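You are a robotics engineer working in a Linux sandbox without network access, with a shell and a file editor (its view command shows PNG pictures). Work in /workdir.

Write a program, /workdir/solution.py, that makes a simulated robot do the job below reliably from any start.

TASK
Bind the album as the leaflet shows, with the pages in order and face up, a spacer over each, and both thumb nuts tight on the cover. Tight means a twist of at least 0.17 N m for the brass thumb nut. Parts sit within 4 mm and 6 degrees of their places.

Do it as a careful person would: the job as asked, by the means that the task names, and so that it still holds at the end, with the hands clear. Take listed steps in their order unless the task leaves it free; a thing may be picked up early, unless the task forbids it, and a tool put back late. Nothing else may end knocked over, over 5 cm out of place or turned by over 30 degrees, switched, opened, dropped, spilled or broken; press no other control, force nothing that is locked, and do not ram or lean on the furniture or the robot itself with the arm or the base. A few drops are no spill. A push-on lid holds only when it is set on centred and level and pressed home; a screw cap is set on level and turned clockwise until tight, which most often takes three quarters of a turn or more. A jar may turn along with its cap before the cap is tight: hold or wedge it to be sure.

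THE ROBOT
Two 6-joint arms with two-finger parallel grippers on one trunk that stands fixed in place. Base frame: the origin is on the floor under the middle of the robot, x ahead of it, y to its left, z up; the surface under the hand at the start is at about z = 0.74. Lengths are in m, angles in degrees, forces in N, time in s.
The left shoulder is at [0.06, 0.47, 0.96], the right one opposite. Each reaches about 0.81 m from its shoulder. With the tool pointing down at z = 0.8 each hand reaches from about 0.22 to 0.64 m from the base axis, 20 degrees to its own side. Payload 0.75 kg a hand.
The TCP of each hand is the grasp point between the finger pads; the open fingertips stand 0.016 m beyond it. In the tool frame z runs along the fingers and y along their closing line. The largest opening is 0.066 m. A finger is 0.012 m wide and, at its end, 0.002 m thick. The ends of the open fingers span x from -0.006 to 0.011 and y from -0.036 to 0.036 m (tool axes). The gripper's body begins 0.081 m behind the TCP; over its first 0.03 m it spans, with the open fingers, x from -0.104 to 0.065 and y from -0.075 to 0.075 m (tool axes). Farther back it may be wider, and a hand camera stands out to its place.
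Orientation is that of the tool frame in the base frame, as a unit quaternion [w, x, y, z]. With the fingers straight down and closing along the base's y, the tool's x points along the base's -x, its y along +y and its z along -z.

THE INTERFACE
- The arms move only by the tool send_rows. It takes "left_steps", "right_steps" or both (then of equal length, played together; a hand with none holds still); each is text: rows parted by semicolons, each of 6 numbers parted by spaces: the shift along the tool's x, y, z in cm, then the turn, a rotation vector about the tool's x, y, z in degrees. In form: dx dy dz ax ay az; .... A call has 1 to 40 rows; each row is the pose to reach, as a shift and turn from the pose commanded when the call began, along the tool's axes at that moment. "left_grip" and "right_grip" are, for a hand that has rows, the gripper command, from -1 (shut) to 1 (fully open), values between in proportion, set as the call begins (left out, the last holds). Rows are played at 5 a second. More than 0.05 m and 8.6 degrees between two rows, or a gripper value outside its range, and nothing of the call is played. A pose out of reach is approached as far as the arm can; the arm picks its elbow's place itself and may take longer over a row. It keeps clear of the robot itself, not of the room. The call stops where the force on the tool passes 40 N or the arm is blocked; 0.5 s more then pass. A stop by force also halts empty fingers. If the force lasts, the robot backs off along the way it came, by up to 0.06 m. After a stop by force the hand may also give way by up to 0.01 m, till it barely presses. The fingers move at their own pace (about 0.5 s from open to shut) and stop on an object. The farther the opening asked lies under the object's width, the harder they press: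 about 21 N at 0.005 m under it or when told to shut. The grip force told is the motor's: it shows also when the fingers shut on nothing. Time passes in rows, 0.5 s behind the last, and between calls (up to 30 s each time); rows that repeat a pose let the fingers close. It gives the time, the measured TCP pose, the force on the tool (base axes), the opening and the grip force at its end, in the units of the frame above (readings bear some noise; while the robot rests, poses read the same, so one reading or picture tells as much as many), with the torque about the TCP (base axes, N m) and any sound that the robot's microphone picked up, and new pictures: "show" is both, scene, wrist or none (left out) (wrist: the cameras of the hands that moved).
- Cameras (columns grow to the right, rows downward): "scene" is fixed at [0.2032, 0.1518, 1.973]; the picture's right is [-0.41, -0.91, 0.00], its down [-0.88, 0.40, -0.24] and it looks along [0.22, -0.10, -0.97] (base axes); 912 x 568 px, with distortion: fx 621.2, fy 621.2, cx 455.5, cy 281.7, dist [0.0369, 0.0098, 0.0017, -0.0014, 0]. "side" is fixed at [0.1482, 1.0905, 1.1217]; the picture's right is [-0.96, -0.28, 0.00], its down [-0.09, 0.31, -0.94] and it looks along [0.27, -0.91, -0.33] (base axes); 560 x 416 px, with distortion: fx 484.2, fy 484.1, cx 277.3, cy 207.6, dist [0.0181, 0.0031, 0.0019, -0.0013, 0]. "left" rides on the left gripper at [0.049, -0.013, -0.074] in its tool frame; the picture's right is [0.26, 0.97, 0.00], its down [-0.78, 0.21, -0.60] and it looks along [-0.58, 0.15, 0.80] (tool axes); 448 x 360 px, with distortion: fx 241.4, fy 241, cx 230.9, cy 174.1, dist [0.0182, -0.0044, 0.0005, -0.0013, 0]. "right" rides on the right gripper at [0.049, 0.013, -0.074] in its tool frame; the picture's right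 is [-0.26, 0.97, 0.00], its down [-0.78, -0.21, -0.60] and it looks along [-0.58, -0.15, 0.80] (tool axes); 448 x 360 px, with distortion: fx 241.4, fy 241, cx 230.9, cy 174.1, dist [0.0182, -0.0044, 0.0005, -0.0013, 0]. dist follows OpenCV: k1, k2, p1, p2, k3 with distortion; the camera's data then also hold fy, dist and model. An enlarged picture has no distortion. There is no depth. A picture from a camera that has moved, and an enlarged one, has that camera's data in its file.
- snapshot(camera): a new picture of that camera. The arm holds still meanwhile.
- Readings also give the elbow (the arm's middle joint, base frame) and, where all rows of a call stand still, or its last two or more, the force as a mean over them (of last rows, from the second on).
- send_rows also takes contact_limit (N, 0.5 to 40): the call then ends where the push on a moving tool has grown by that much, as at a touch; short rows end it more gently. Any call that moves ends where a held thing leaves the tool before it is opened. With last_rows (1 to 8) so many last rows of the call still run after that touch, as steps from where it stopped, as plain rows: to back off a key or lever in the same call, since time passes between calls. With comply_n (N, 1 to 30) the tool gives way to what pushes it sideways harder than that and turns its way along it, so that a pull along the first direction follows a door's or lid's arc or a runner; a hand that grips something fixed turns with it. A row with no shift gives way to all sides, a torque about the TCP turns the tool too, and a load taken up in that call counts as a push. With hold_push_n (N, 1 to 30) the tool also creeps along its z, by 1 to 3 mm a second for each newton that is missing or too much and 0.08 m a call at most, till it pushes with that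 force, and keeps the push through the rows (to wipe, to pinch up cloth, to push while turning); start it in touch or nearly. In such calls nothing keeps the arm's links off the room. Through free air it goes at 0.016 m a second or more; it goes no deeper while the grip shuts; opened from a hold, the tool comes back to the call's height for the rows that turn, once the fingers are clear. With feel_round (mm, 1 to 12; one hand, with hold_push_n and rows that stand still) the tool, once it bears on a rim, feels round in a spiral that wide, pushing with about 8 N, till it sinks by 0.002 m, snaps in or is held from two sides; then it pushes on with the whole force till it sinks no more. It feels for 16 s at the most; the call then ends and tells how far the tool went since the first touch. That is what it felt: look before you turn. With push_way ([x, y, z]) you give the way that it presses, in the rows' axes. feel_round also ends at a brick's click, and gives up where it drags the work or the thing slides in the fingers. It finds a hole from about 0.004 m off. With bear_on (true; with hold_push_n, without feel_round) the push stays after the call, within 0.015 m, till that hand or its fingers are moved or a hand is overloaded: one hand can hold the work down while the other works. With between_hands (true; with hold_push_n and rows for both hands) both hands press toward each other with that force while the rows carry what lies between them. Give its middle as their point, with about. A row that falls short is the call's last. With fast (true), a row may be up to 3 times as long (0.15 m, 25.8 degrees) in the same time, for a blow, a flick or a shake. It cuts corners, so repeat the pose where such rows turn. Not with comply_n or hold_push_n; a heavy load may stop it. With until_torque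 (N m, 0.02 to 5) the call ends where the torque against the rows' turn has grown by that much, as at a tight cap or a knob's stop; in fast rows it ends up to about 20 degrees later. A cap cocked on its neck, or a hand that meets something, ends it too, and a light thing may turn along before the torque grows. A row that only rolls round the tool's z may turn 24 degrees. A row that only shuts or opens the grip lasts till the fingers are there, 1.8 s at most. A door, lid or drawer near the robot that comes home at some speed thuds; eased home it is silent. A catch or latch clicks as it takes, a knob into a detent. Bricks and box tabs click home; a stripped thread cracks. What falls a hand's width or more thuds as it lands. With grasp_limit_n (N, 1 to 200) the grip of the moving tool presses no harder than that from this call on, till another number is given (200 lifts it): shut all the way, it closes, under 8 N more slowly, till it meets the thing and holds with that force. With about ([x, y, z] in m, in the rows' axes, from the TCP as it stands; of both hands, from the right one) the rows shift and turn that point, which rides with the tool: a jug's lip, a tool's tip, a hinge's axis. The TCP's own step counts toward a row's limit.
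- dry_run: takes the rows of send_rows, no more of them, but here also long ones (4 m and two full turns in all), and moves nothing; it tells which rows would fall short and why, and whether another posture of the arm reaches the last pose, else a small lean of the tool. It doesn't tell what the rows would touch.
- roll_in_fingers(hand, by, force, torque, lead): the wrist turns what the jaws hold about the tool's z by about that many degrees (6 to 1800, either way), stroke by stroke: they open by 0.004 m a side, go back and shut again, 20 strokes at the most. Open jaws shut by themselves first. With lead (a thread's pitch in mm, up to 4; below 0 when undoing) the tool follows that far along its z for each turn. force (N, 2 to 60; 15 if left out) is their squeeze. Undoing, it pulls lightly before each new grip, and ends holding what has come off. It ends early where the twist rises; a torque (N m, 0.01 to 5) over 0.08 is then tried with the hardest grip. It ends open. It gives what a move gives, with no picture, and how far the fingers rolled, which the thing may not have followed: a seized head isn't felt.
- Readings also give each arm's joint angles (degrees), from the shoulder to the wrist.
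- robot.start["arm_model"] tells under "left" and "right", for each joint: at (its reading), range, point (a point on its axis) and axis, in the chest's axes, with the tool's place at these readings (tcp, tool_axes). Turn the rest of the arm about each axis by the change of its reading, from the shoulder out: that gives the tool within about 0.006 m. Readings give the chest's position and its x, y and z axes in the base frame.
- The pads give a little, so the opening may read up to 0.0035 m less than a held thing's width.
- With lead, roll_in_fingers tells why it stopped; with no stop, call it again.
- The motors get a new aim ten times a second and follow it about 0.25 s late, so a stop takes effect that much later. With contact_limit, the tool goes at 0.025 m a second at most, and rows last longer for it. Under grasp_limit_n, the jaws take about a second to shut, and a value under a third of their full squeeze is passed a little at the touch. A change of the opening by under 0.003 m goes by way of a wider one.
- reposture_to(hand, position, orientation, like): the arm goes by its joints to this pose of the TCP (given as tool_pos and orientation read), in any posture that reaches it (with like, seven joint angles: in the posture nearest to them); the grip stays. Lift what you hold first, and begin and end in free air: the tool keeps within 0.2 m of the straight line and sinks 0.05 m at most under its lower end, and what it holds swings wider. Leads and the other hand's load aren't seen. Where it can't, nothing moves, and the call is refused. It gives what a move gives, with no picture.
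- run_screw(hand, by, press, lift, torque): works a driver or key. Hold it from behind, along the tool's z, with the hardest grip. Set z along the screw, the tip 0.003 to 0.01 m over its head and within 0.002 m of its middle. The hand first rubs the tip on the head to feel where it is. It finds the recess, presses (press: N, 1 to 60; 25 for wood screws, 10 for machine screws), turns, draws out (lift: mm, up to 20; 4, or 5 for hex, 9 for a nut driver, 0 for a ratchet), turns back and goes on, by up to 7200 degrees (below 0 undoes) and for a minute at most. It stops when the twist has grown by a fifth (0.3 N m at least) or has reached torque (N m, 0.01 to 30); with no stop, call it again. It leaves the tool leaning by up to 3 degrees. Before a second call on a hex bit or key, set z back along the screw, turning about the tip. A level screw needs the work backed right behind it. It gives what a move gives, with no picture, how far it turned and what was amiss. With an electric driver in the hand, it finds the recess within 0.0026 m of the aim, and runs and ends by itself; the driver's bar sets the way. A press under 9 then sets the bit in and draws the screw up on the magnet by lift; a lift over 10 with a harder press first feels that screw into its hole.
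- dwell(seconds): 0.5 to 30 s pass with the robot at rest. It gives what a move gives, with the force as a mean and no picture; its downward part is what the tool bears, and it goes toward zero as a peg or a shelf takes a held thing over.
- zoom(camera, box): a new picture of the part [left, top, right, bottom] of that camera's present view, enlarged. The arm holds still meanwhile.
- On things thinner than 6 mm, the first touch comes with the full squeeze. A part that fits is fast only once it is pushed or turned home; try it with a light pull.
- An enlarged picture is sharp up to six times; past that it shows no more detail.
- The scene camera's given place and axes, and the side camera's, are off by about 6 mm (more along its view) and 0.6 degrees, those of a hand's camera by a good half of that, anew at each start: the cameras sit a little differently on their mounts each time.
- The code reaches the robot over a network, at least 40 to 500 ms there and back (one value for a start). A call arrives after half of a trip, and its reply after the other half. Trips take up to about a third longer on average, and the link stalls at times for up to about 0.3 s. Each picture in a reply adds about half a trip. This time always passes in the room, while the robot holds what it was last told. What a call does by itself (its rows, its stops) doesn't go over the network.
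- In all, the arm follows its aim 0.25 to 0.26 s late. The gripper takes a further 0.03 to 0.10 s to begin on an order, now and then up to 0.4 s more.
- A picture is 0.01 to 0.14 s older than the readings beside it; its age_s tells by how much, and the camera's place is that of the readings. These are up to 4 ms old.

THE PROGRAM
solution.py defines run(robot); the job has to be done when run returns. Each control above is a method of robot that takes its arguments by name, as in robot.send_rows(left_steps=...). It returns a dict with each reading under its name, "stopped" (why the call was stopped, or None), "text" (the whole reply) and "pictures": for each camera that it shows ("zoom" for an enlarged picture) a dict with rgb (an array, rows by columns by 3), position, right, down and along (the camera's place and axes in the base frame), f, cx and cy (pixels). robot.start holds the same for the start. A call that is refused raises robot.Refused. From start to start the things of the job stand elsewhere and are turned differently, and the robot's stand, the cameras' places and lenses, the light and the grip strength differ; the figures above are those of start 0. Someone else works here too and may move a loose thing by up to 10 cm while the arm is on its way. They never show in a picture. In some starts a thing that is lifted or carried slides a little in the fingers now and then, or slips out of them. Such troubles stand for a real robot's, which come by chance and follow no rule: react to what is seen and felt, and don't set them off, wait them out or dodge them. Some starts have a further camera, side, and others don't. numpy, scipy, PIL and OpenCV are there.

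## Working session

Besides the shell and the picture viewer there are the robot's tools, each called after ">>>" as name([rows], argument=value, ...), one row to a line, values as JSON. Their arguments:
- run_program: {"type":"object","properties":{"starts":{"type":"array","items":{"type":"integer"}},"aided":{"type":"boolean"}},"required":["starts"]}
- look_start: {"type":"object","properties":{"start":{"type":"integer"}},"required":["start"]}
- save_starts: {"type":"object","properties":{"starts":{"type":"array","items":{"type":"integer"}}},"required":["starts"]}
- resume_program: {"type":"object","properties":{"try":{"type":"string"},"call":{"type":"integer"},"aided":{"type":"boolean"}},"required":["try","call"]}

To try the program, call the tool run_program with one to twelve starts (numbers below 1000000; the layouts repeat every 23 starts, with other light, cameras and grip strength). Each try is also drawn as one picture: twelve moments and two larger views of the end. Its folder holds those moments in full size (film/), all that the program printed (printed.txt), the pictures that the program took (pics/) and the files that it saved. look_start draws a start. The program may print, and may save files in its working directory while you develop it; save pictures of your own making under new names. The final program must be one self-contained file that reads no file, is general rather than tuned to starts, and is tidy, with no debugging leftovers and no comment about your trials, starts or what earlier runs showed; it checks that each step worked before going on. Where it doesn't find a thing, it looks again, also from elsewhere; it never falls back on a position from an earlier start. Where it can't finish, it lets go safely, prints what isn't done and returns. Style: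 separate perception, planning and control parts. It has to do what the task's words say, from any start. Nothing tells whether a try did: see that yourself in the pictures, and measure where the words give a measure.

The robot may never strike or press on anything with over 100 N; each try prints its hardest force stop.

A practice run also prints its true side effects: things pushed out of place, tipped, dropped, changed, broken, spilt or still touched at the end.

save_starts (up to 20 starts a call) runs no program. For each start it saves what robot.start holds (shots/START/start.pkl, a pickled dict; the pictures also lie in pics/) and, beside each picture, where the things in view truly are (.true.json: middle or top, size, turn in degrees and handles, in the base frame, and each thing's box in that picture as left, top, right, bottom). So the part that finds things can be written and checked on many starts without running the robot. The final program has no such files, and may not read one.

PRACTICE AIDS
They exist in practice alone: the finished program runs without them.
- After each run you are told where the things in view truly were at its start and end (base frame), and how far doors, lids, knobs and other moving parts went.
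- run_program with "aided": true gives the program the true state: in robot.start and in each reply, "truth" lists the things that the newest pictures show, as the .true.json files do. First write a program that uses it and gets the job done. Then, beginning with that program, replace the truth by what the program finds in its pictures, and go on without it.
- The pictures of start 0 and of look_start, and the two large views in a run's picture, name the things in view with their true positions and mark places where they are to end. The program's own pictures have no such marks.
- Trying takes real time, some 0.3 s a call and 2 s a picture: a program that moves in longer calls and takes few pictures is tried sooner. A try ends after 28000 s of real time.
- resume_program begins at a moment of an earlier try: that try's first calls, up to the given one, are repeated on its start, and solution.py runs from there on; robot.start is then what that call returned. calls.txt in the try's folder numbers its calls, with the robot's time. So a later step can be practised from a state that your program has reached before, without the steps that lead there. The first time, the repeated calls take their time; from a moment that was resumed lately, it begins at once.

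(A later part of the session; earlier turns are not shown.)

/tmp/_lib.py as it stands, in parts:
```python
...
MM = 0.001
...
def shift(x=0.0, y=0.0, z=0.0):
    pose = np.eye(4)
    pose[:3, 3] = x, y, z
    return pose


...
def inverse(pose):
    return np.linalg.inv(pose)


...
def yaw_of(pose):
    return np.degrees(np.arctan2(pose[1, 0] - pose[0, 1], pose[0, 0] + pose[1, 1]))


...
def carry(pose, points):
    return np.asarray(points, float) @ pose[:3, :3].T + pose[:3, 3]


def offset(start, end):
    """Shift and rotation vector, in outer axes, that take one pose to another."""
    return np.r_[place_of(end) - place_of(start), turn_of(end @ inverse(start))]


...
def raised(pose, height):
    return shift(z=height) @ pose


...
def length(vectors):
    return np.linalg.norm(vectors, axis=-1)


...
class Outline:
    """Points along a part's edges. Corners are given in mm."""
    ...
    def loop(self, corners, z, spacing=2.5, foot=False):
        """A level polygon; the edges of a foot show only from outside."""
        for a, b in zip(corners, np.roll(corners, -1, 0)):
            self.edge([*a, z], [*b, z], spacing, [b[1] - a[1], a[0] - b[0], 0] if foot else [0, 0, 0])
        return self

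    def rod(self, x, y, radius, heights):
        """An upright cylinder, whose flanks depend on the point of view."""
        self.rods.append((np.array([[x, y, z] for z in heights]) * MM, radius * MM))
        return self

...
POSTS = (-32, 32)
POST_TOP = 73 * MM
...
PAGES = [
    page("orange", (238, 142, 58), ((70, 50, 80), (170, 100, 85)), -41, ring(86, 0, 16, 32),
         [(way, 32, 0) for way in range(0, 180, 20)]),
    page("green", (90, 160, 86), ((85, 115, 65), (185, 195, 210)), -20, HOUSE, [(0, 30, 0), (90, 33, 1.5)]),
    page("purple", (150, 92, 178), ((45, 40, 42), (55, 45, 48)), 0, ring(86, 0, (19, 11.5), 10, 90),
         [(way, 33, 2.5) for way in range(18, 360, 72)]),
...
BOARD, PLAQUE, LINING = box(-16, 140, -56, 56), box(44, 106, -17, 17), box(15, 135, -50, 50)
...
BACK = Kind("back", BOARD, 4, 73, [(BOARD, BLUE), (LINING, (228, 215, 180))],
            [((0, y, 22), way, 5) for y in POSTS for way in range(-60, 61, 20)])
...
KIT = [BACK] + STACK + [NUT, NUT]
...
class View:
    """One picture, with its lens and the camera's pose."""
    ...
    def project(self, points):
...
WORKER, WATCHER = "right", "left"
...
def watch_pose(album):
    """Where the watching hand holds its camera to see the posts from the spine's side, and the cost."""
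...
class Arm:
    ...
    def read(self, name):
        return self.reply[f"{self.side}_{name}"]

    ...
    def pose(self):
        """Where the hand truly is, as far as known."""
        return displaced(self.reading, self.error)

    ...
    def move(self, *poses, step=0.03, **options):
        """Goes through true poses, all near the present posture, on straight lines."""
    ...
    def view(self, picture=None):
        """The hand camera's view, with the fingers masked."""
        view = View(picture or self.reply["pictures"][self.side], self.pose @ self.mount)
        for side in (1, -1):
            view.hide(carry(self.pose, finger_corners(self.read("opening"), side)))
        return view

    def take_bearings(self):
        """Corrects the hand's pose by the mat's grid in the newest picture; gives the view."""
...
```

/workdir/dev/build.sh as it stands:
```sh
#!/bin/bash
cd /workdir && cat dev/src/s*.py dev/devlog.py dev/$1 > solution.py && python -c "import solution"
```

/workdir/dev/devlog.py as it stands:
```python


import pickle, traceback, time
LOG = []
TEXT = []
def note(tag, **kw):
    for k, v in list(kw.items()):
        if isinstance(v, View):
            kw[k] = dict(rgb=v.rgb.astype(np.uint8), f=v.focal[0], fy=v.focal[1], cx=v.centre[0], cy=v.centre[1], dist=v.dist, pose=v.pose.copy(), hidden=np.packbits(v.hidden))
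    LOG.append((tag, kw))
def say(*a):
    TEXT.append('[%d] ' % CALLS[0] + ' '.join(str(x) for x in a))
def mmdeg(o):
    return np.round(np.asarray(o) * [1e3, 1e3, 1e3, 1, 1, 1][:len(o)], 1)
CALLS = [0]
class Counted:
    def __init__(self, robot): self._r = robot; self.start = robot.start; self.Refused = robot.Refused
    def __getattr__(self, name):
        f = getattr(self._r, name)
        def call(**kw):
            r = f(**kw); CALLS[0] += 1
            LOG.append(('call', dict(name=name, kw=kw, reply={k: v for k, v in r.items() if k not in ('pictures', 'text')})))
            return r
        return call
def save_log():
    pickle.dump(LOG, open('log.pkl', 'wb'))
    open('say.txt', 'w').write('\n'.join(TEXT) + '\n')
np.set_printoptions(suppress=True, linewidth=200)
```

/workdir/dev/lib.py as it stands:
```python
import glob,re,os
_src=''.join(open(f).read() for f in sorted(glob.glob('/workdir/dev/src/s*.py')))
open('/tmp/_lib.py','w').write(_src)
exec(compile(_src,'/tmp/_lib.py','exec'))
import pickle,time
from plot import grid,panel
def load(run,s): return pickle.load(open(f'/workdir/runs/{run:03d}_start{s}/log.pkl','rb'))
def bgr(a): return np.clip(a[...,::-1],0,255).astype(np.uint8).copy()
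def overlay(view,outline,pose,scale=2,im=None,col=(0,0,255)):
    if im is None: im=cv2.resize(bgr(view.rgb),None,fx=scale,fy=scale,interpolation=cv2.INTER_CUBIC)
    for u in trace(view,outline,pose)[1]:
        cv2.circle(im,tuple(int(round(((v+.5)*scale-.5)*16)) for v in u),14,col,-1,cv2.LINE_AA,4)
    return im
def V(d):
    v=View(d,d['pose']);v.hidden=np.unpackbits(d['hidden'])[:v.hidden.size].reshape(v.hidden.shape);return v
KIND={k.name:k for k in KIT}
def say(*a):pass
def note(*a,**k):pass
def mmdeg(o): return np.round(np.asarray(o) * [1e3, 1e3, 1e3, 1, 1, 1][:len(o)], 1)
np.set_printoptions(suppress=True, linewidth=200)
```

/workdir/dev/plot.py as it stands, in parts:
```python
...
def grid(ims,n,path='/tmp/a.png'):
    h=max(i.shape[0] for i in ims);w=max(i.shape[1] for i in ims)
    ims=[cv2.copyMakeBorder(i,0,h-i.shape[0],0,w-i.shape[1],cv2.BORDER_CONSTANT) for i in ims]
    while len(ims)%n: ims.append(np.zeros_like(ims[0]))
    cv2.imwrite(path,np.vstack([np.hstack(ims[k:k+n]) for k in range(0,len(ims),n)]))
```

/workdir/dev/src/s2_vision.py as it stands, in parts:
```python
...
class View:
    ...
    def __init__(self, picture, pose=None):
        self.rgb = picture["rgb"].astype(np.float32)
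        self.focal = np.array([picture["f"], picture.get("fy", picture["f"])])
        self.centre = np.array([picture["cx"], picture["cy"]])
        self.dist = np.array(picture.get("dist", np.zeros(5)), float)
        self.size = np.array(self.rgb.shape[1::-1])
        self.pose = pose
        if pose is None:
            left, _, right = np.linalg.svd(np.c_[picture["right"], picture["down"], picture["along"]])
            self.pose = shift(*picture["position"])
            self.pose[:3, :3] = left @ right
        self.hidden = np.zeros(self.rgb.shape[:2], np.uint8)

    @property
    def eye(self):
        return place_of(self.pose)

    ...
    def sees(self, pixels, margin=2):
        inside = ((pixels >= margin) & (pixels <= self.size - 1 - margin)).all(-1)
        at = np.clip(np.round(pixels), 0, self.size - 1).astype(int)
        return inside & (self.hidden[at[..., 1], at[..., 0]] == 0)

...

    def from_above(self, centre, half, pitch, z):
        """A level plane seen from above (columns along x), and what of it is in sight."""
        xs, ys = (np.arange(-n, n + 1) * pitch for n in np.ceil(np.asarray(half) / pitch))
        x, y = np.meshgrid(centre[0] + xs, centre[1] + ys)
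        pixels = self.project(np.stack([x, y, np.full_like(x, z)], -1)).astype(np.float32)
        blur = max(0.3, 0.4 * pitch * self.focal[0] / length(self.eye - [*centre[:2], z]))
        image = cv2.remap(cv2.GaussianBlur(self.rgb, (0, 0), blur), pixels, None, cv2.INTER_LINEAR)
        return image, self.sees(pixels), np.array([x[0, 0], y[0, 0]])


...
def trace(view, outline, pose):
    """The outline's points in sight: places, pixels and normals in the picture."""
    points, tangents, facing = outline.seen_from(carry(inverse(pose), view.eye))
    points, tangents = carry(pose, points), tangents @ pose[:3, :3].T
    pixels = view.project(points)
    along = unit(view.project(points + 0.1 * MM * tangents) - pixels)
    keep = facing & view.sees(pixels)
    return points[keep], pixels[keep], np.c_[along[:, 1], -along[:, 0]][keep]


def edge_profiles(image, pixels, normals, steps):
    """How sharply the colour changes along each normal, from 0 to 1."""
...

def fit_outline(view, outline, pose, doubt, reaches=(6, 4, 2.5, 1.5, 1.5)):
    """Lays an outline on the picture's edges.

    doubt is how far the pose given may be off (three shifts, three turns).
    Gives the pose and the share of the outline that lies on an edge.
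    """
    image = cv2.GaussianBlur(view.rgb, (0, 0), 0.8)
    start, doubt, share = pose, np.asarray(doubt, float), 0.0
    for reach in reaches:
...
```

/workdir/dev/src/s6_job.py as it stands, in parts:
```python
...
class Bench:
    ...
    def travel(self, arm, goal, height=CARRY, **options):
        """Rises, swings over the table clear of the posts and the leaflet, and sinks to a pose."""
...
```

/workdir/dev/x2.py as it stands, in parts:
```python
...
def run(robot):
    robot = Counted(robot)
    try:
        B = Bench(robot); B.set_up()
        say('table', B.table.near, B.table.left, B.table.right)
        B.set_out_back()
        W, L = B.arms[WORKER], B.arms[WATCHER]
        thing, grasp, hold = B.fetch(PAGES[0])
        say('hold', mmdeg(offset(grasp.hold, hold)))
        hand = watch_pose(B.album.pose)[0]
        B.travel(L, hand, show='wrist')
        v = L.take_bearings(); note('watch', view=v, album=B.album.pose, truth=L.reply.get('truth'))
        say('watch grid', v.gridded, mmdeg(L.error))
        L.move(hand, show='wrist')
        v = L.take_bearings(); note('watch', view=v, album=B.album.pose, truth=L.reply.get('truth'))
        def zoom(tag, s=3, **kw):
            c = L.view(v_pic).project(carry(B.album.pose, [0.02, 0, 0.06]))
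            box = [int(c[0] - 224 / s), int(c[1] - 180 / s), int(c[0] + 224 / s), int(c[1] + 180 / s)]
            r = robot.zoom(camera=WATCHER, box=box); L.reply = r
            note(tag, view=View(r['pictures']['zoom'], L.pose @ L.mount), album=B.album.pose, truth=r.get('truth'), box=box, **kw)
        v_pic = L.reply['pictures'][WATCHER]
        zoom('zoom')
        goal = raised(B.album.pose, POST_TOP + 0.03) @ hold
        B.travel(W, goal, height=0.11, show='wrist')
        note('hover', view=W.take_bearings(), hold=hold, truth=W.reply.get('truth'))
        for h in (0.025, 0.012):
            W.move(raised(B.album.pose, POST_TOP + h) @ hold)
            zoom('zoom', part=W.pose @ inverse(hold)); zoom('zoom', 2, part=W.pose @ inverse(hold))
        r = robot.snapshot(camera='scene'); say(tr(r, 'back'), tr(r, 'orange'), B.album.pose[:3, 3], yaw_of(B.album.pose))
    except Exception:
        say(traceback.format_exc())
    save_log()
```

>>> run_program(starts=[2,3], aided=true)

```text
start 2: the program ran to its end; ended at 114 s after 48 calls; force stops 0; side effects: album orange page is still touched; picture: runs/015_start2/film.png
truly, at the start (base frame, m): album back middle [0.384, 0.013, 0.777], turned -101.0 degrees; orange album page middle [0.286, 0.199, 0.745], turned -89.0 degrees; album spacer middle [0.525, -0.14, 0.744], turned 94.0 degrees; green album page middle [0.318, -0.204, 0.745], turned -76.0 degrees; album spacer middle [0.495, -0.203, 0.744], turned -97.0 degrees; purple album page middle [0.57, 0.49, 0.745], turned 119.0 degrees; album spacer middle [0.485, -0.266, 0.744], turned -80.0 degrees; yellow album page middle [0.316, 0.431, 0.745], turned -91.0 degrees; album spacer middle [0.551, -0.077, 0.744], turned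 -107.0 degrees; pink album page middle [0.487, 0.223, 0.745], turned -73.0 degrees; album spacer middle [0.48, -0.394, 0.744], turned -163.0 degrees; album cover middle [0.326, -0.425, 0.747], turned 58.0 degrees; brass thumb nut middle [0.509, 0.096, 0.746], turned -37.0 degrees; brass thumb nut middle [0.281, 0.043, 0.746], turned 38.0 degrees
truly, at the end (base frame, m): album back middle [0.358, -0.198, 0.777], turned -89.0 degrees; orange album page middle [0.377, 0.021, 0.745], turned -120.0 degrees; album spacer middle [0.525, -0.14, 0.744], turned 94.0 degrees; green album page middle [0.58, -0.519, 0.745], turned -119.0 degrees; album spacer middle [0.495, -0.203, 0.744], turned -97.0 degrees; purple album page middle [0.57, 0.49, 0.745], turned 119.0 degrees; album spacer middle [0.485, -0.266, 0.744], turned -80.0 degrees; yellow album page middle [0.316, 0.431, 0.745], turned -91.0 degrees; album spacer middle [0.551, -0.077, 0.744], turned -107.0 degrees; pink album page middle [0.487, 0.223, 0.745], turned -73.0 degrees; album spacer middle [0.48, -0.394, 0.744], turned -163.0 degrees; album cover middle [0.326, -0.425, 0.747], turned 58.0 degrees; brass thumb nut middle [0.509, 0.096, 0.746], turned -37.0 degrees; brass thumb nut middle [0.281, 0.043, 0.746], turned 38.0 degrees; album leaflet middle [0.778, 0.038, 0.873], turned -79.0 degrees

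start 3: the program ran to its end; ended at 89 s after 39 calls; force stops 0; side effects: none; picture: runs/015_start3/film.png
truly, at the start (base frame, m): album back middle [0.543, 0.022, 0.777], turned 162.0 degrees; orange album page middle [0.314, 0.224, 0.745], turned -72.0 degrees; album spacer middle [0.538, -0.128, 0.744], turned -87.0 degrees; green album page middle [0.318, -0.197, 0.745], turned -86.0 degrees; album spacer middle [0.522, -0.187, 0.744], turned -82.0 degrees; purple album page middle [0.615, 0.448, 0.745], turned -45.0 degrees; album spacer middle [0.289, 0.006, 0.744], turned 92.0 degrees; yellow album page middle [0.339, 0.435, 0.745], turned -4.0 degrees; album spacer middle [0.532, -0.34, 0.744], turned -84.0 degrees; pink album page middle [0.525, 0.208, 0.745], turned -157.0 degrees; album spacer middle [0.477, -0.421, 0.744], turned -140.0 degrees; album cover middle [0.33, -0.463, 0.747], turned 92.0 degrees; brass thumb nut middle [0.234, 0.057, 0.746], turned -7.0 degrees; brass thumb nut middle [0.353, 0.058, 0.746], turned 71.0 degrees
truly, at the end (base frame, m): album back middle [0.362, -0.202, 0.777], turned -93.0 degrees; orange album page middle [0.304, 0.172, 0.745], turned -75.0 degrees; album spacer middle [0.538, -0.128, 0.744], turned -87.0 degrees; green album page middle [0.479, -0.61, 0.745], turned -106.0 degrees; album spacer middle [0.522, -0.187, 0.744], turned -82.0 degrees; purple album page middle [0.615, 0.448, 0.745], turned -45.0 degrees; album spacer middle [0.548, -0.264, 0.744], turned -76.0 degrees; yellow album page middle [0.339, 0.435, 0.745], turned -4.0 degrees; album spacer middle [0.532, -0.34, 0.744], turned -84.0 degrees; pink album page middle [0.525, 0.208, 0.745], turned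 -157.0 degrees; album spacer middle [0.477, -0.421, 0.744], turned -140.0 degrees; album cover middle [0.33, -0.463, 0.747], turned 92.0 degrees; brass thumb nut middle [0.234, 0.057, 0.746], turned -7.0 degrees; brass thumb nut middle [0.353, 0.058, 0.746], turned 71.0 degrees
```

```bash
cd /workdir; cat runs/015_start2/say.txt; cat runs/015_start3/say.txt
```

```text
[7] map 14 []
[7] table 0.24200000000000005 0.652 -0.608
[7] hop back right tilt -18 [0.394 0.016] -> [ 0.362 -0.14 ] -90 ['green page']
[7] hop green page right tilt 0 [ 0.328 -0.202] -> [ 0.611 -0.459] -120 []
[8] look right green page grid True match 0.85 share 0.97 moved [-9.4 -5.5  0.2 -0.2  0.  -0.1] err [ 0.2 -0.2 -1.4  3.3]
[9] look right green page grid True match 0.82 share 0.96 moved [ 0.  -0.4 -0.3  0.2 -0.   0.3] err [-0.5 -0.1 -1.4  3.5]
[10] above off [-0.4  0.4  0.1 -0.  -0.   0.3]
[11] grasp off [-0.5  1.2  0.9  0.2  0.1 -0. ]
[12] closed 0.0289 33.1 off [-0.3  0.5  0.2  0.1  0.1 -0. ]
[14] placed 0.0289 [ 1.4 -1.   1.4 -0.  -0.1 -0.1]
[17] look right back grid True match 0.82 share 0.91 moved [-5.4 -7.  -0.1 -0.2  0.   0.1] err [ 1.4 -0.1 -2.2  2.6]
[18] look right back grid True match 0.89 share 0.84 moved [ 0.1  0.   0.   0.1 -0.  -0. ] err [ 1.7 -0.  -2.   2.8]
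[19] above off [-0.1  0.6  1.   0.3  0.1 -0. ]
[20] grasp off [-1.   0.6  0.4  0.3 -0.1 -0. ]
[21] closed 0.0043 32.7 off [-0.1  1.   0.5  0.4 -0.2 -0. ]
[25] placed 0.0043 [-1.3  0.3 -0.9 -0.1  0.1  0.3]
[27] hop orange page left tilt 0 [0.296 0.201] -> [0.416 0.081] -120 []
[29] look left orange page grid True match 0.81 share 0.96 moved [-7.   0.3  0.4 -0.3 -0.1 -0. ] err [ 0.2 -3.1  1.2  2.8]
[30] look left orange page grid True match 0.77 share 0.94 moved [-0.2 -1.5  0.1  0.   0.   0. ] err [-0.6 -2.7  1.1  3.2]
[31] above off [ 0.9 -0.2  1.1 -0.1 -0.1 -0.3]
[32] grasp off [ 0.8 -0.7  0.9 -0.3 -0.2 -0. ]
[33] closed 0.0304 33.4 off [ 1.1 -0.4  0.8 -0.1 -0.2  0.1]
[35] placed 0.0304 [-0.6 -1.5  2.9 -0.1 -0.2 -0.1]
[37] fetch orange page tilt 0 cost 2.7
[41] look right orange page grid True match 0.82 share 0.98 moved [-1.7 -5.   0.5 -0.3  0.  -0.2] err [-0.   0.3 -1.6  2.5]
[42] look right orange page grid True match 0.84 share 0.95 moved [ 0.1 -0.3 -0.1  0.1 -0.   0. ] err [ 0.2  0.1 -1.6  2.7]
[43] above off [ 0.1 -0.3 -0.5 -0.2  0.1 -0.1]
[44] grasp off [ 0.  -0.6 -0.1 -0.2 -0.  -0.1]
[45] closed 0.0304 32.6 off [-0.  -0.4 -0.6 -0.1  0.1  0. ]
[45] hold [ 0.3  0.2 -0.6  0.  -0.2  0. ]
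[46] watch grid True [ 0.   0.   6.5 -3.3  0.5  2.5]
[48] Traceback (most recent call last):
  File "solution.py", line 1278, in run
    zoom('zoom')
    ~~~~^^^^^^^^
  File "solution.py", line 1276, in zoom
    note(tag, view=View(r['pictures']['zoom'], L.pose @ L.mount), album=B.album.pose, truth=r.get('truth'), box=box, **kw)
                                               ^^^^^^
  File "solution.py", line 906, in pose
    return displaced(self.reading, self.error)
                     ^^^^^^^^^^^^
  File "solution.py", line 894, in reading
    w, x, y, z = self.read("orientation")
                 ~~~~~~~~~^^^^^^^^^^^^^^^
  File "solution.py", line 890, in read
    return self.reply[f"{self.side}_{name}"]
           ~~~~~~~~~~^^^^^^^^^^^^^^^^^^^^^^^
KeyError: 'left_orientation'

[7] map 13 []
[7] table 0.23400000000000004 0.652 -0.7
[7] hop back right tilt -40 [0.549 0.023] -> [ 0.364 -0.14 ] -90 ['green page']
[7] hop green page right tilt 0 [ 0.322 -0.197] -> [ 0.497 -0.544] -105 []
[8] look right green page grid True match 0.88 share 0.98 moved [-4.5 -0.4  0.  -0.  -0.1  0.2] err [-0.7 -0.1 -0.  -2.2]
[9] look right green page grid True match 0.83 share 0.95 moved [-0.1  0.6 -0.2  0.1 -0.   0.1] err [-0.9 -0.  -0.1 -2.2]
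[10] above off [-0.4  0.1 -1.5  0.2  0.1 -0. ]
[11] grasp off [-0.8 -0.8 -0.7 -0.1  0.2  0.1]
[12] closed 0.0288 27.3 off [-0.2  0.2 -0.8 -0.1 -0.   0.2]
[14] placed 0.0288 [-1.7  0.2 -1.   0.   0.3 -0. ]
[17] look right back grid True match 0.68 share 0.93 moved [-4.7  1.   0.1  0.2  0.1  0.1] err [-1.4  1.2  0.6 -1.7]
[18] look right back grid True match 0.76 share 0.97 moved [-0.8  0.1  0.2  0.1 -0.   0.3] err [-2.1  1.4  0.4 -1.4]
[19] above off [-0.4 -0.1  0.4  0.1 -0.1 -0.1]
[20] grasp off [-0.6  1.3  1.3  0.1 -0.1 -0.1]
[21] closed 0.0039 26.6 off [ 1.6  1.3  2.   0.3 -0.2  0. ]
[25] placed 0.0042 [ 0.  -0.6  2.1 -0.1  0.3 -0.1]
[27] hop orange page left tilt 0 [0.319 0.224] -> [ 0.398 -0.03 ] 180 ['spacer']
[27] hop spacer right tilt 0 [0.293 0.006] -> [ 0.524 -0.27 ] -75 []
[28] look right spacer grid True match 0.70 share 0.79 moved [19.   1.9  0.2  0.   0.   0.2] err [-1.7  0.   0.3 -2. ]
[29] look right spacer grid True match 0.49 share 0.76 moved [-0.   0.   0.2 -0.   0.  -0.1] err [-1.9 -0.2  0.1 -2. ]
[30] above off [ 2.9  0.   0.3  0.5 -0.3 -0.2]
[31] grasp off [ 1.1 -1.6  0.3 -0.2  0.1 -0.1]
[32] closed 0.0213 27.2 off [ 1.8  0.3  0.   0.3 -0.1 -0.1]
[34] placed 0.0213 [-0.8  0.2 -1.   0.1  0.2  0. ]
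[38] look left orange page grid True match 0.80 share 0.98 moved [-2.7  2.5  0.8 -0.1 -0.2 -0.1] err [ 1.6 -1.7  0.8  3.2]
[39] look left orange page grid True match -0.00 share 0.29 moved [  6.1  10.4  -0.9   0.1   0.2 -12. ] err [ 1.1 -1.5  0.8  3.4]
[39] Traceback (most recent call last):
  File "solution.py", line 1264, in run
    thing, grasp, hold = B.fetch(PAGES[0])
                         ~~~~~~~^^^^^^^^^^
  File "solution.py", line 1223, in fetch
    if not self.shift_thing(self.the(kind), self.handy(kind)):
           ~~~~~~~~~~~~~~~~^^^^^^^^^^^^^^^^^^^^^^^^^^^^^^^^^^
  File "solution.py", line 1172, in shift_thing
    self.pick(self.arms[side], thing, grasp)
    ~~~~~~~~~^^^^^^^^^^^^^^^^^^^^^^^^^^^^^^^
  File "solution.py", line 1133, in pick
    self.look(arm, thing, 0.008)
    ~~~~~~~~~^^^^^^^^^^^^^^^^^^^
  File "solution.py", line 1123, in look
    raise Trouble(f"the {kind.name} is not where it was")
<run_path>.Trouble: the orange page is not where it was
```

```bash
cd /workdir; cut -c1-150 runs/015_start2/calls.txt | sed -n '1,12p;44,50p'; cat >> dev/devlog.py <<'EOF'
import io, sys as _sys
def _freeze(o):
    if isinstance(o, Kind): return ('Kind', o.name)
    if isinstance(o, Counted): return ('robot',)
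    if isinstance(o, type) and globals().get(o.__name__) is o: return ('class', o.__name__)
def checkpoint(tag, state):
    f = io.BytesIO(); p = pickle.Pickler(f); p.persistent_id = _freeze; p.dump(state)
    STATES[CALLS[0]] = f.getvalue(); say('CHECKPOINT', tag)
STATES = {}
def restore(folder, call, robot):
    def thaw(i):
        return robot if i[0] == 'robot' else globals()[i[1]] if i[0] == 'class' else {k.name: k for k in KIT}[i[1]]
    u = pickle.Unpickler(io.BytesIO(pickle.load(open(f'/workdir/runs/{folder}/states.pkl', 'rb'))[call])); u.persistent_load = thaw
    CALLS[0] = call
    return u.load()
_save = save_log
def save_log():
    _save(); pickle.dump(STATES, open('states.pkl', 'wb'))
EOF
python - <<'EOF'
p='dev/x2.py';s=open(p).read()
s=s.replace("; L.reply = r\n","\n")
s=s.replace("        W, L = B.arms","        checkpoint('back', B)\n        W, L = B.arms")
s=s.replace("        hand = watch_pose","        checkpoint('picked', (B, thing, grasp, hold))\n        hand = watch_pose")
s=s.replace("        r = robot.snapshot(camera='scene')","        checkpoint('hover', (B, thing, grasp, hold))\n        r = robot.snapshot(camera='scene')")
open(p,'w').write(s)
EOF
dev/build.sh x2.py
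```

```text
1 2.6 s reposture_to
2 2.7 s zoom
3 5.3 s reposture_to
4 7.7 s reposture_to
5 7.8 s zoom
6 10.3 s reposture_to
7 10.4 s snapshot
8 21.1 s send_rows
9 22.6 s send_rows
10 24.2 s send_rows
11 25.2 s send_rows
12 26.8 s send_rows
44 103.2 s send_rows
45 104.8 s send_rows
46 113.0 s send_rows
47 114.0 s send_rows
48 114.4 s zoom
```

>>> run_program(starts=[2], aided=true)

```text
start 2: the program ran to its end; ended at 117 s after 56 calls; force stops 0; side effects: album orange page is still touched; picture: runs/016_start2/film.png
truly, at the start (base frame, m): album back middle [0.384, 0.013, 0.777], turned -101.0 degrees; orange album page middle [0.286, 0.199, 0.745], turned -89.0 degrees; album spacer middle [0.525, -0.14, 0.744], turned 94.0 degrees; green album page middle [0.318, -0.204, 0.745], turned -76.0 degrees; album spacer middle [0.495, -0.203, 0.744], turned -97.0 degrees; purple album page middle [0.57, 0.49, 0.745], turned 119.0 degrees; album spacer middle [0.485, -0.266, 0.744], turned -80.0 degrees; yellow album page middle [0.316, 0.431, 0.745], turned -91.0 degrees; album spacer middle [0.551, -0.077, 0.744], turned -107.0 degrees; pink album page middle [0.487, 0.223, 0.745], turned -73.0 degrees; album spacer middle [0.48, -0.394, 0.744], turned -163.0 degrees; album cover middle [0.326, -0.425, 0.747], turned 58.0 degrees; brass thumb nut middle [0.509, 0.096, 0.746], turned -37.0 degrees; brass thumb nut middle [0.281, 0.043, 0.746], turned 38.0 degrees
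truly, at the end (base frame, m): album back middle [0.358, -0.197, 0.777], turned -90.0 degrees; orange album page middle [0.379, 0.023, 0.745], turned -120.0 degrees; album spacer middle [0.525, -0.14, 0.744], turned 94.0 degrees; green album page middle [0.577, -0.517, 0.745], turned -119.0 degrees; album spacer middle [0.495, -0.203, 0.744], turned -97.0 degrees; purple album page middle [0.57, 0.49, 0.745], turned 119.0 degrees; album spacer middle [0.485, -0.266, 0.744], turned -80.0 degrees; yellow album page middle [0.316, 0.431, 0.745], turned -91.0 degrees; album spacer middle [0.551, -0.077, 0.744], turned -107.0 degrees; pink album page middle [0.487, 0.223, 0.745], turned -73.0 degrees; album spacer middle [0.48, -0.394, 0.744], turned -163.0 degrees; album cover middle [0.326, -0.425, 0.747], turned 58.0 degrees; brass thumb nut middle [0.509, 0.096, 0.746], turned -37.0 degrees; brass thumb nut middle [0.281, 0.043, 0.746], turned 38.0 degrees; album leaflet middle [0.778, 0.038, 0.873], turned -79.0 degrees
```

```bash
cd /workdir; tail -n 12 runs/016_start2/say.txt; cat > dev/b2.py <<'EOF'
from lib import *
import sys
run=int(sys.argv[1]);ims=[]
for s in map(int,sys.argv[2:]):
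    for t,kw in load(run,s):
        if t in('watch','zoom','hover'):
            v=V(kw['view']);im=bgr(v.rgb);print(t,im.shape,v.focal)
            if t=='watch':overlay(v,BACK.outline,kw['album'],1,im)
            ims.append(im)
grid(ims[-9:],3)
EOF
cd dev; python b2.py 16 2
```

```text
[35] placed 0.0304 [ 0.3 -0.3  2.7 -0.  -0.1  0. ]
[37] fetch orange page tilt 0 cost 2.7
[41] look right orange page grid True match 0.85 share 0.98 moved [-0.6 -4.1  0.5 -0.3  0.  -0.1] err [-0.2  0.2 -1.7  2.5]
[42] look right orange page grid True match 0.84 share 0.94 moved [ 0.2 -0.2 -0.1  0.1 -0.   0. ] err [ 0.1  0.1 -1.6  2.6]
[43] above off [-0.  -0.1  0.5 -0.2 -0.1 -0.1]
[44] grasp off [-0.5  0.1  0.4 -0.2  0.   0.1]
[45] closed 0.0304 33.2 off [-0.4  0.7 -0.7  0.1  0.1  0.2]
[45] hold [-0.4 -0.7 -0.7 -0.1  0.   0.2]
[45] CHECKPOINT picked
[46] watch grid True [ 0.   0.   6.7 -3.3  0.4  2.5]
[55] CHECKPOINT hover
[56] [('album back', [0.358, -0.197, 0.777], -90.0)] [('orange album page', [0.379, 0.023, 0.745], -120.0)] [ 0.362 -0.14   0.74 ] -90.0
watch (360, 448, 3) [241.4 241. ]
watch (360, 448, 3) [241.4 241. ]
zoom (358, 448, 3) [722.8 722.8]
hover (360, 448, 3) [241.4 241. ]
zoom (358, 448, 3) [722.8 722.8]
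zoom (358, 448, 3) [482.3 482.3]
zoom (358, 448, 3) [722.8 722.8]
zoom (358, 448, 3) [482.3 482.3]
```

View /tmp/a.png

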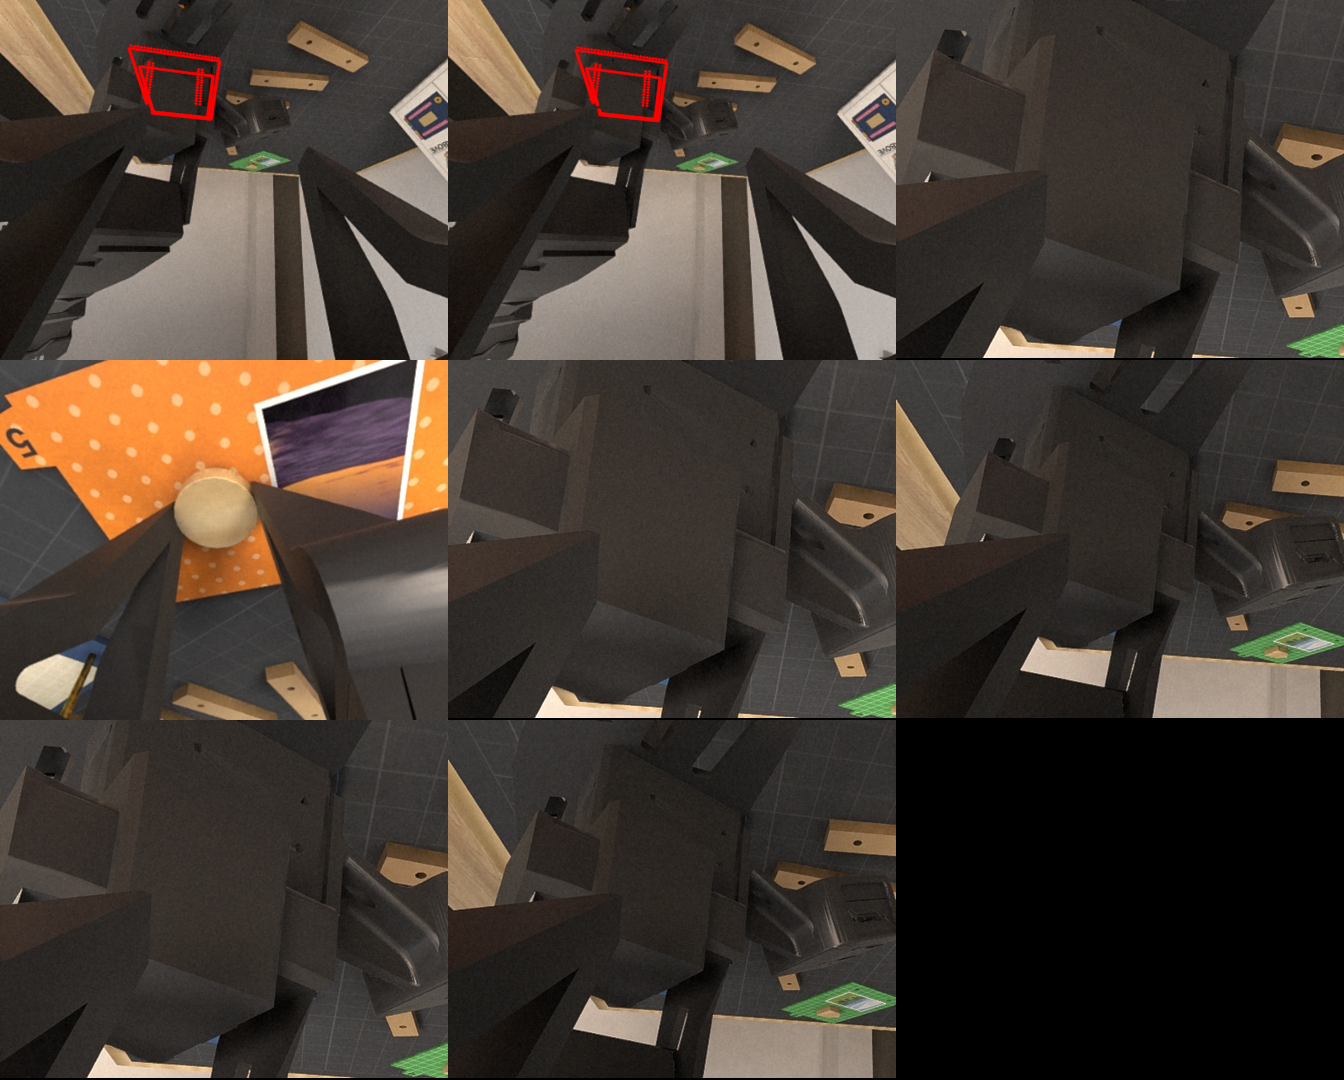

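```bash
cd /workdir; sed -i "s/if k not in ('pictures', 'text')/if k not in ('pictures',)/" dev/devlog.py; cat > dev/x3.py <<'EOF'

def tr(r, word):
    return [(t['name'], t['centre'], t['yaw']) for t in r.get('truth', []) if word in t['name']]
def run(robot):
    robot = Counted(robot)
    try:
        B, thing, grasp, hold = restore('016_start2', 45, robot)
        W, L = B.arms[WORKER], B.arms[WATCHER]
        goal = raised(B.album.pose, POST_TOP + 0.03) @ hold
        B.travel(W, goal, height=0.11, show='wrist')
        note('hover', view=W.take_bearings(), hold=hold, truth=W.reply.get('truth'))
        hand = watch_pose(B.album.pose)[0]
        B.travel(L, hand, show='wrist')
        v = L.take_bearings(); note('watch', view=v, album=B.album.pose, truth=L.reply.get('truth'))
        say('watch grid', v.gridded, mmdeg(L.error))
        L.move(hand, show='wrist')
        v = L.take_bearings(); note('watch', view=v, album=B.album.pose, truth=L.reply.get('truth'))
        say('watch grid', v.gridded, mmdeg(L.error), L.reply['text'])
        def zoom(tag, s=3, **kw):
            c = L.view(v_pic).project(carry(B.album.pose, [0.02, 0, 0.06]))
            box = [int(c[0] - 224 / s), int(c[1] - 180 / s), int(c[0] + 224 / s), int(c[1] + 180 / s)]
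            r = robot.zoom(camera=WATCHER, box=box)
            note(tag, view=View(r['pictures']['zoom'], L.pose @ L.mount), album=B.album.pose, truth=r.get('truth'), box=box, **kw)
        v_pic = L.reply['pictures'][WATCHER]
        for h in (0.025, 0.008):
            W.move(raised(B.album.pose, POST_TOP + h) @ hold)
            zoom('zoom', part=W.pose @ inverse(hold)); zoom('zoom', 2, part=W.pose @ inverse(hold))
        checkpoint('hover', (B, thing, grasp, hold))
        r = robot.snapshot(camera='scene'); say(tr(r, 'back'), tr(r, 'orange'), B.album.pose[:3, 3], yaw_of(B.album.pose))
    except Exception:
        say(traceback.format_exc())
    save_log()
EOF
dev/build.sh x3.py
```

```text
(no output)
```

>>> resume_program(try="016_start2", call=45, aided=true)

```text
start 2: the program ran to its end; ended at 120 s after 10 calls; force stops 0; side effects: album orange page is still touched; picture: runs/017_start2/film.png
truly, at the start (base frame, m): album back middle [0.384, 0.013, 0.777], turned -101.0 degrees; orange album page middle [0.286, 0.199, 0.745], turned -89.0 degrees; album spacer middle [0.525, -0.14, 0.744], turned 94.0 degrees; green album page middle [0.318, -0.204, 0.745], turned -76.0 degrees; album spacer middle [0.495, -0.203, 0.744], turned -97.0 degrees; purple album page middle [0.57, 0.49, 0.745], turned 119.0 degrees; album spacer middle [0.485, -0.266, 0.744], turned -80.0 degrees; yellow album page middle [0.316, 0.431, 0.745], turned -91.0 degrees; album spacer middle [0.551, -0.077, 0.744], turned -107.0 degrees; pink album page middle [0.487, 0.223, 0.745], turned -73.0 degrees; album spacer middle [0.48, -0.394, 0.744], turned -163.0 degrees; album cover middle [0.326, -0.425, 0.747], turned 58.0 degrees; brass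 thumb nut middle [0.509, 0.096, 0.746], turned -37.0 degrees; brass thumb nut middle [0.281, 0.043, 0.746], turned 38.0 degrees
truly, at the end (base frame, m): album back middle [0.358, -0.197, 0.777], turned -90.0 degrees; orange album page middle [0.361, -0.204, 0.826], turned -90.0 degrees; album spacer middle [0.525, -0.14, 0.744], turned 94.0 degrees; green album page middle [0.577, -0.517, 0.745], turned -119.0 degrees; album spacer middle [0.495, -0.203, 0.744], turned -97.0 degrees; purple album page middle [0.57, 0.49, 0.745], turned 119.0 degrees; album spacer middle [0.485, -0.266, 0.744], turned -80.0 degrees; yellow album page middle [0.316, 0.431, 0.745], turned -91.0 degrees; album spacer middle [0.551, -0.077, 0.744], turned -107.0 degrees; pink album page middle [0.487, 0.223, 0.745], turned -73.0 degrees; album spacer middle [0.48, -0.394, 0.744], turned -163.0 degrees; album cover middle [0.326, -0.425, 0.747], turned 58.0 degrees; brass thumb nut middle [0.509, 0.096, 0.746], turned -37.0 degrees; brass thumb nut middle [0.281, 0.043, 0.746], turned 38.0 degrees; album leaflet middle [0.778, 0.038, 0.873], turned -79.0 degrees
```

```bash
cd /workdir; ls runs | tail -2; tail -n 32 runs/017*/say.txt; cd dev; python b2.py 17 2
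```

```text
016_start2
017_start2
[47] watch grid True [ 0.   0.   6.  -3.2  0.9  2.6]
[48] watch grid True [ 0.   0.   5.8 -3.   0.8  2.6] t: 117.2
left_tool_pos: [0.3613, 0.0022, 0.93]
left_orientation: [0.239, 0.771, 0.561, -0.182]
left_force: [-4.3, 4.6, 0.0]
left_moment: [-0.02, -0.04, -0.05]
left_opening: 0.0655
left_finger_force: 0.0
left_joint angles: [49.3, 26.4, 0.0, 84.9, 32.1, 46.2, -76.7]
left_elbow: [0.182, 0.3292, 1.2019]
right_tool_pos: [0.3625, -0.2265, 0.8562]
right_orientation: [-0.017, 0.028, 0.999, -0.003]
right_force: [1.0, 0.7, -0.8]
right_moment: [-0.04, 0.05, -0.04]
right_opening: 0.0304
right_finger_force: 32.6
right_joint angles: [38.3, 17.8, 0.0, 107.2, 1.2, 56.8, 40.9]
right_elbow: [0.1759, -0.3781, 1.2281]
left joints allow a turn about the tool's z of: [100.0, -250.0]
chest position: [0.0002, 0.0001, 0.9601]
chest axes: [[1.0, 0.0, 0.0], [0.0, 1.0, 0.0], [0.0, 0.0, 1.0]]
[54] CHECKPOINT hover
[55] [('album back', [0.358, -0.197, 0.777], -90.0)] [('orange album page', [0.361, -0.204, 0.826], -90.0)] [ 0.362 -0.14   0.74 ] -90.0
hover (360, 448, 3) [241.4 241. ]
watch (360, 448, 3) [241.4 241. ]
watch (360, 448, 3) [241.4 241. ]
zoom (358, 448, 3) [723.4 723.4]
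zoom (358, 448, 3) [483. 483.]
zoom (358, 448, 3) [723.4 723.4]
zoom (358, 448, 3) [483. 483.]
```

View /tmp/a.png

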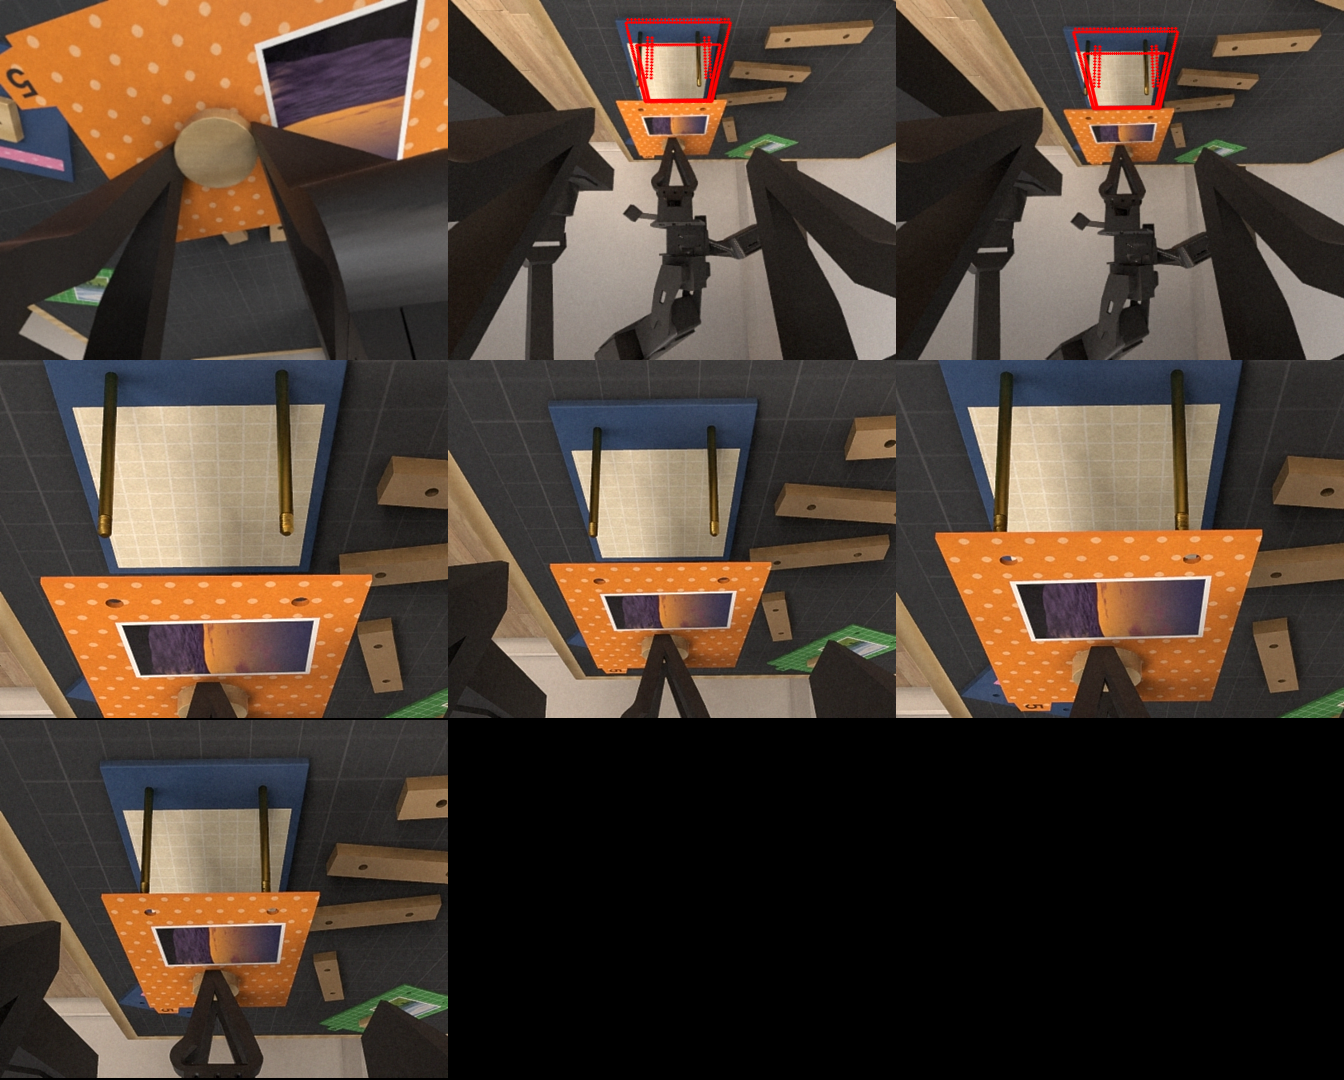

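```bash
cd /workdir; python - <<'EOF'
p='dev/src/s2_vision.py';s=open(p).read()
s=s.replace('''        self.hidden = np.zeros(self.rgb.shape[:2], np.uint8)
''','''        self.hidden = np.zeros(self.rgb.shape[:2], np.uint8)
        self.blocks = []
''')
s=s.replace('''    def from_above(self''','''    def behind_blocks(self, points):
        """Which points lie behind one of the blocks, boxes given as (pose, corner, corner) in mm."""
        behind = np.zeros(len(points), bool)
        for pose, *corners in self.blocks:
            start = carry(inverse(pose), points)
            way = carry(inverse(pose), self.eye) - start
            crossings = (np.array(corners)[:, None] * MM - start) / np.where(abs(way) < 1e-9, 1e-9, way)
            behind |= np.maximum(crossings.min(0).max(1), 0) < crossings.max(0).min(1)
        return behind

    def from_above(self''')
s=s.replace("keep = facing & view.sees(pixels)","keep = facing & view.sees(pixels) & ~view.behind_blocks(points)")
s=s.replace('''def fit_outline(''','''def seek_outline(view, outline, pose, reach):
    """Shifts an outline across the line of sight, by up to so many pixels, to where it meets most edges."""
    points, pixels, normals = trace(view, outline, pose)
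    if len(points) < 12:
        return pose
    limit = int(1.5 * reach) + 1
    sharp = edge_profiles(cv2.GaussianBlur(view.rgb, (0, 0), 1.2), pixels, normals, np.arange(-limit, limit + 1.0))
    shifts = np.array(list(itertools.product(range(-reach, reach + 1), repeat=2)))
    score = sharp[np.arange(len(points)), np.round(shifts @ normals.T).astype(int) + limit].mean(1)
    best = shifts[(score - 0.03 * (length(shifts) / reach) ** 2).argmax()]
    depth = np.mean((points - view.eye) @ view.pose[:3, 2])
    return shift(*view.pose[:3, :2] @ (best * depth / view.focal)) @ pose


def fit_outline(''')
open(p,'w').write(s)
EOF
cd dev; cat > b3.py <<'EOF'
from lib import *
L=load(17,2)
def album_outline(top):
    o=Outline().loop(BOARD,4,1.5).loop(BOARD,0,1.5,foot=True)
    if top<5:o.loop(LINING,4)
    for y in POSTS:o.rod(0,y,2.5,np.arange(top+3,72,1.0))
    return o
ims=[];alb=None
for t,kw in L:
    if t=='zoom':
        v=V(kw['view']);part=kw['part']
        t0=time.time()
        p=seek_outline(v,PAGES[0].outline,part,24)
        v.blocks=[(p,(60,-12,2),(112,12,60))]
        p,sp=fit_outline(v,PAGES[0].outline,p,[4*MM]*3+[1.5]*3)
        im=overlay(v,PAGES[0].outline,p,2)
        v.blocks=[(p,(-15.5,-55.5,-1),(140,55.5,3))]
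        o=album_outline(4)
        a=seek_outline(v,o,kw['album'],24)
        a,sa=fit_outline(v,o,a,[4*MM]*3+[.3,.3,3])
        overlay(v,o,a,2,im,(0,255,0));ims.append(im)
        print(round(sp,2),round(sa,2),'album',np.round(offset(kw['album'],a)*[1e3,1e3,1e3,1,1,1],2),'part-read',np.round(offset(part,p)*[1e3,1e3,1e3,1,1,1],2),'rel',np.round(offset(np.eye(4),inverse(a)@p)*[1e3,1e3,1e3,1,1,1],2),round(time.time()-t0,2))
grid(ims,2)
for t,kw in L:
    if t=='call' and kw['name']=='send_rows':print(kw['reply']['right_orientation'],kw['reply']['right_tool_pos'],kw['reply']['left_tool_pos'],kw['reply']['left_orientation'])
EOF
python b3.py; cat ../runs/017_start2/pics/*zoom.json | head -40
```

```text
0.93 0.66 album [ -7.74  -9.78 -11.72  -1.55   0.14   0.12] part-read [-5.48  2.56 -0.45 -0.04 -0.01 -0.15] rel [ -9.42   1.44 109.23  -0.     1.17  -0.34] 0.11
0.91 0.92 album [-10.44   3.45   0.25  -0.28  -0.02   0.34] part-read [-5.66  6.06 -0.88 -0.5  -0.05 -0.13] rel [-2.13  4.25 96.53 -0.11 -0.55 -0.54] 0.08
0.88 0.59 album [ -7.7    3.36 -11.65  -0.3    1.91   0.17] part-read [-5.78  2.78 -0.62 -0.04  0.09 -0.09] rel [ 0.3  -2.56 92.74  1.78  0.38 -0.1 ] 0.06
0.93 0.94 album [-10.66   3.55   0.25  -0.29  -0.01   0.33] part-read [-5.97  5.63 -1.1  -0.53  0.07 -0.07] rel [-2.42  3.33 80.4  -0.13 -0.12 -0.24] 0.06
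[-0.016, 0.028, 0.999, -0.002] [0.3633, -0.2255, 0.8569] [0.1197, 0.7802, 0.9853] [0.003, -0.641, 0.767, -0.001]
[-0.017, 0.028, 0.999, -0.003] [0.3625, -0.2264, 0.8563] [0.3602, 0.0017, 0.9365] [0.244, 0.769, 0.561, -0.185]
[-0.017, 0.028, 0.999, -0.003] [0.3625, -0.2265, 0.8562] [0.3613, 0.0022, 0.93] [0.239, 0.771, 0.561, -0.182]
[-0.014, 0.027, 1.0, -0.001] [0.3637, -0.2257, 0.8559] [0.3615, 0.0022, 0.93] [0.239, 0.771, 0.561, -0.182]
[-0.013, 0.025, 1.0, 0.003] [0.3632, -0.2251, 0.8393] [0.3617, 0.0022, 0.9301] [0.239, 0.771, 0.561, -0.182]
{"position": [0.3642, 0.0858, 0.9617], "right": [0.9987, -0.0482, 0.0169], "down": [-0.0312, -0.3148, 0.9487], "along": [-0.0404, -0.9479, -0.3158], "f": 723.4, "cx": 227.8, "cy": 412.5, "age_s": 0.054}{"position": [0.3642, 0.0858, 0.9617], "right": [0.9987, -0.0482, 0.0169], "down": [-0.0313, -0.3148, 0.9487], "along": [-0.0403, -0.9479, -0.3158], "f": 483.0, "cx": 227.3, "cy": 334.5, "age_s": 0.057}{"position": [0.3643, 0.0858, 0.9617], "right": [0.9987, -0.048, 0.017], "down": [-0.0313, -0.3147, 0.9487], "along": [-0.0401, -0.948, -0.3157], "f": 723.4, "cx": 227.8, "cy": 412.5, "age_s": 0.056}{"position": [0.3643, 0.0858, 0.9617], "right": [0.9987, -0.0479, 0.0171], "down": [-0.0313, -0.3146, 0.9487], "along": [-0.0401, -0.948, -0.3157], "f": 483.0, "cx": 227.3, "cy": 334.5, "age_s": 0.049}
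```

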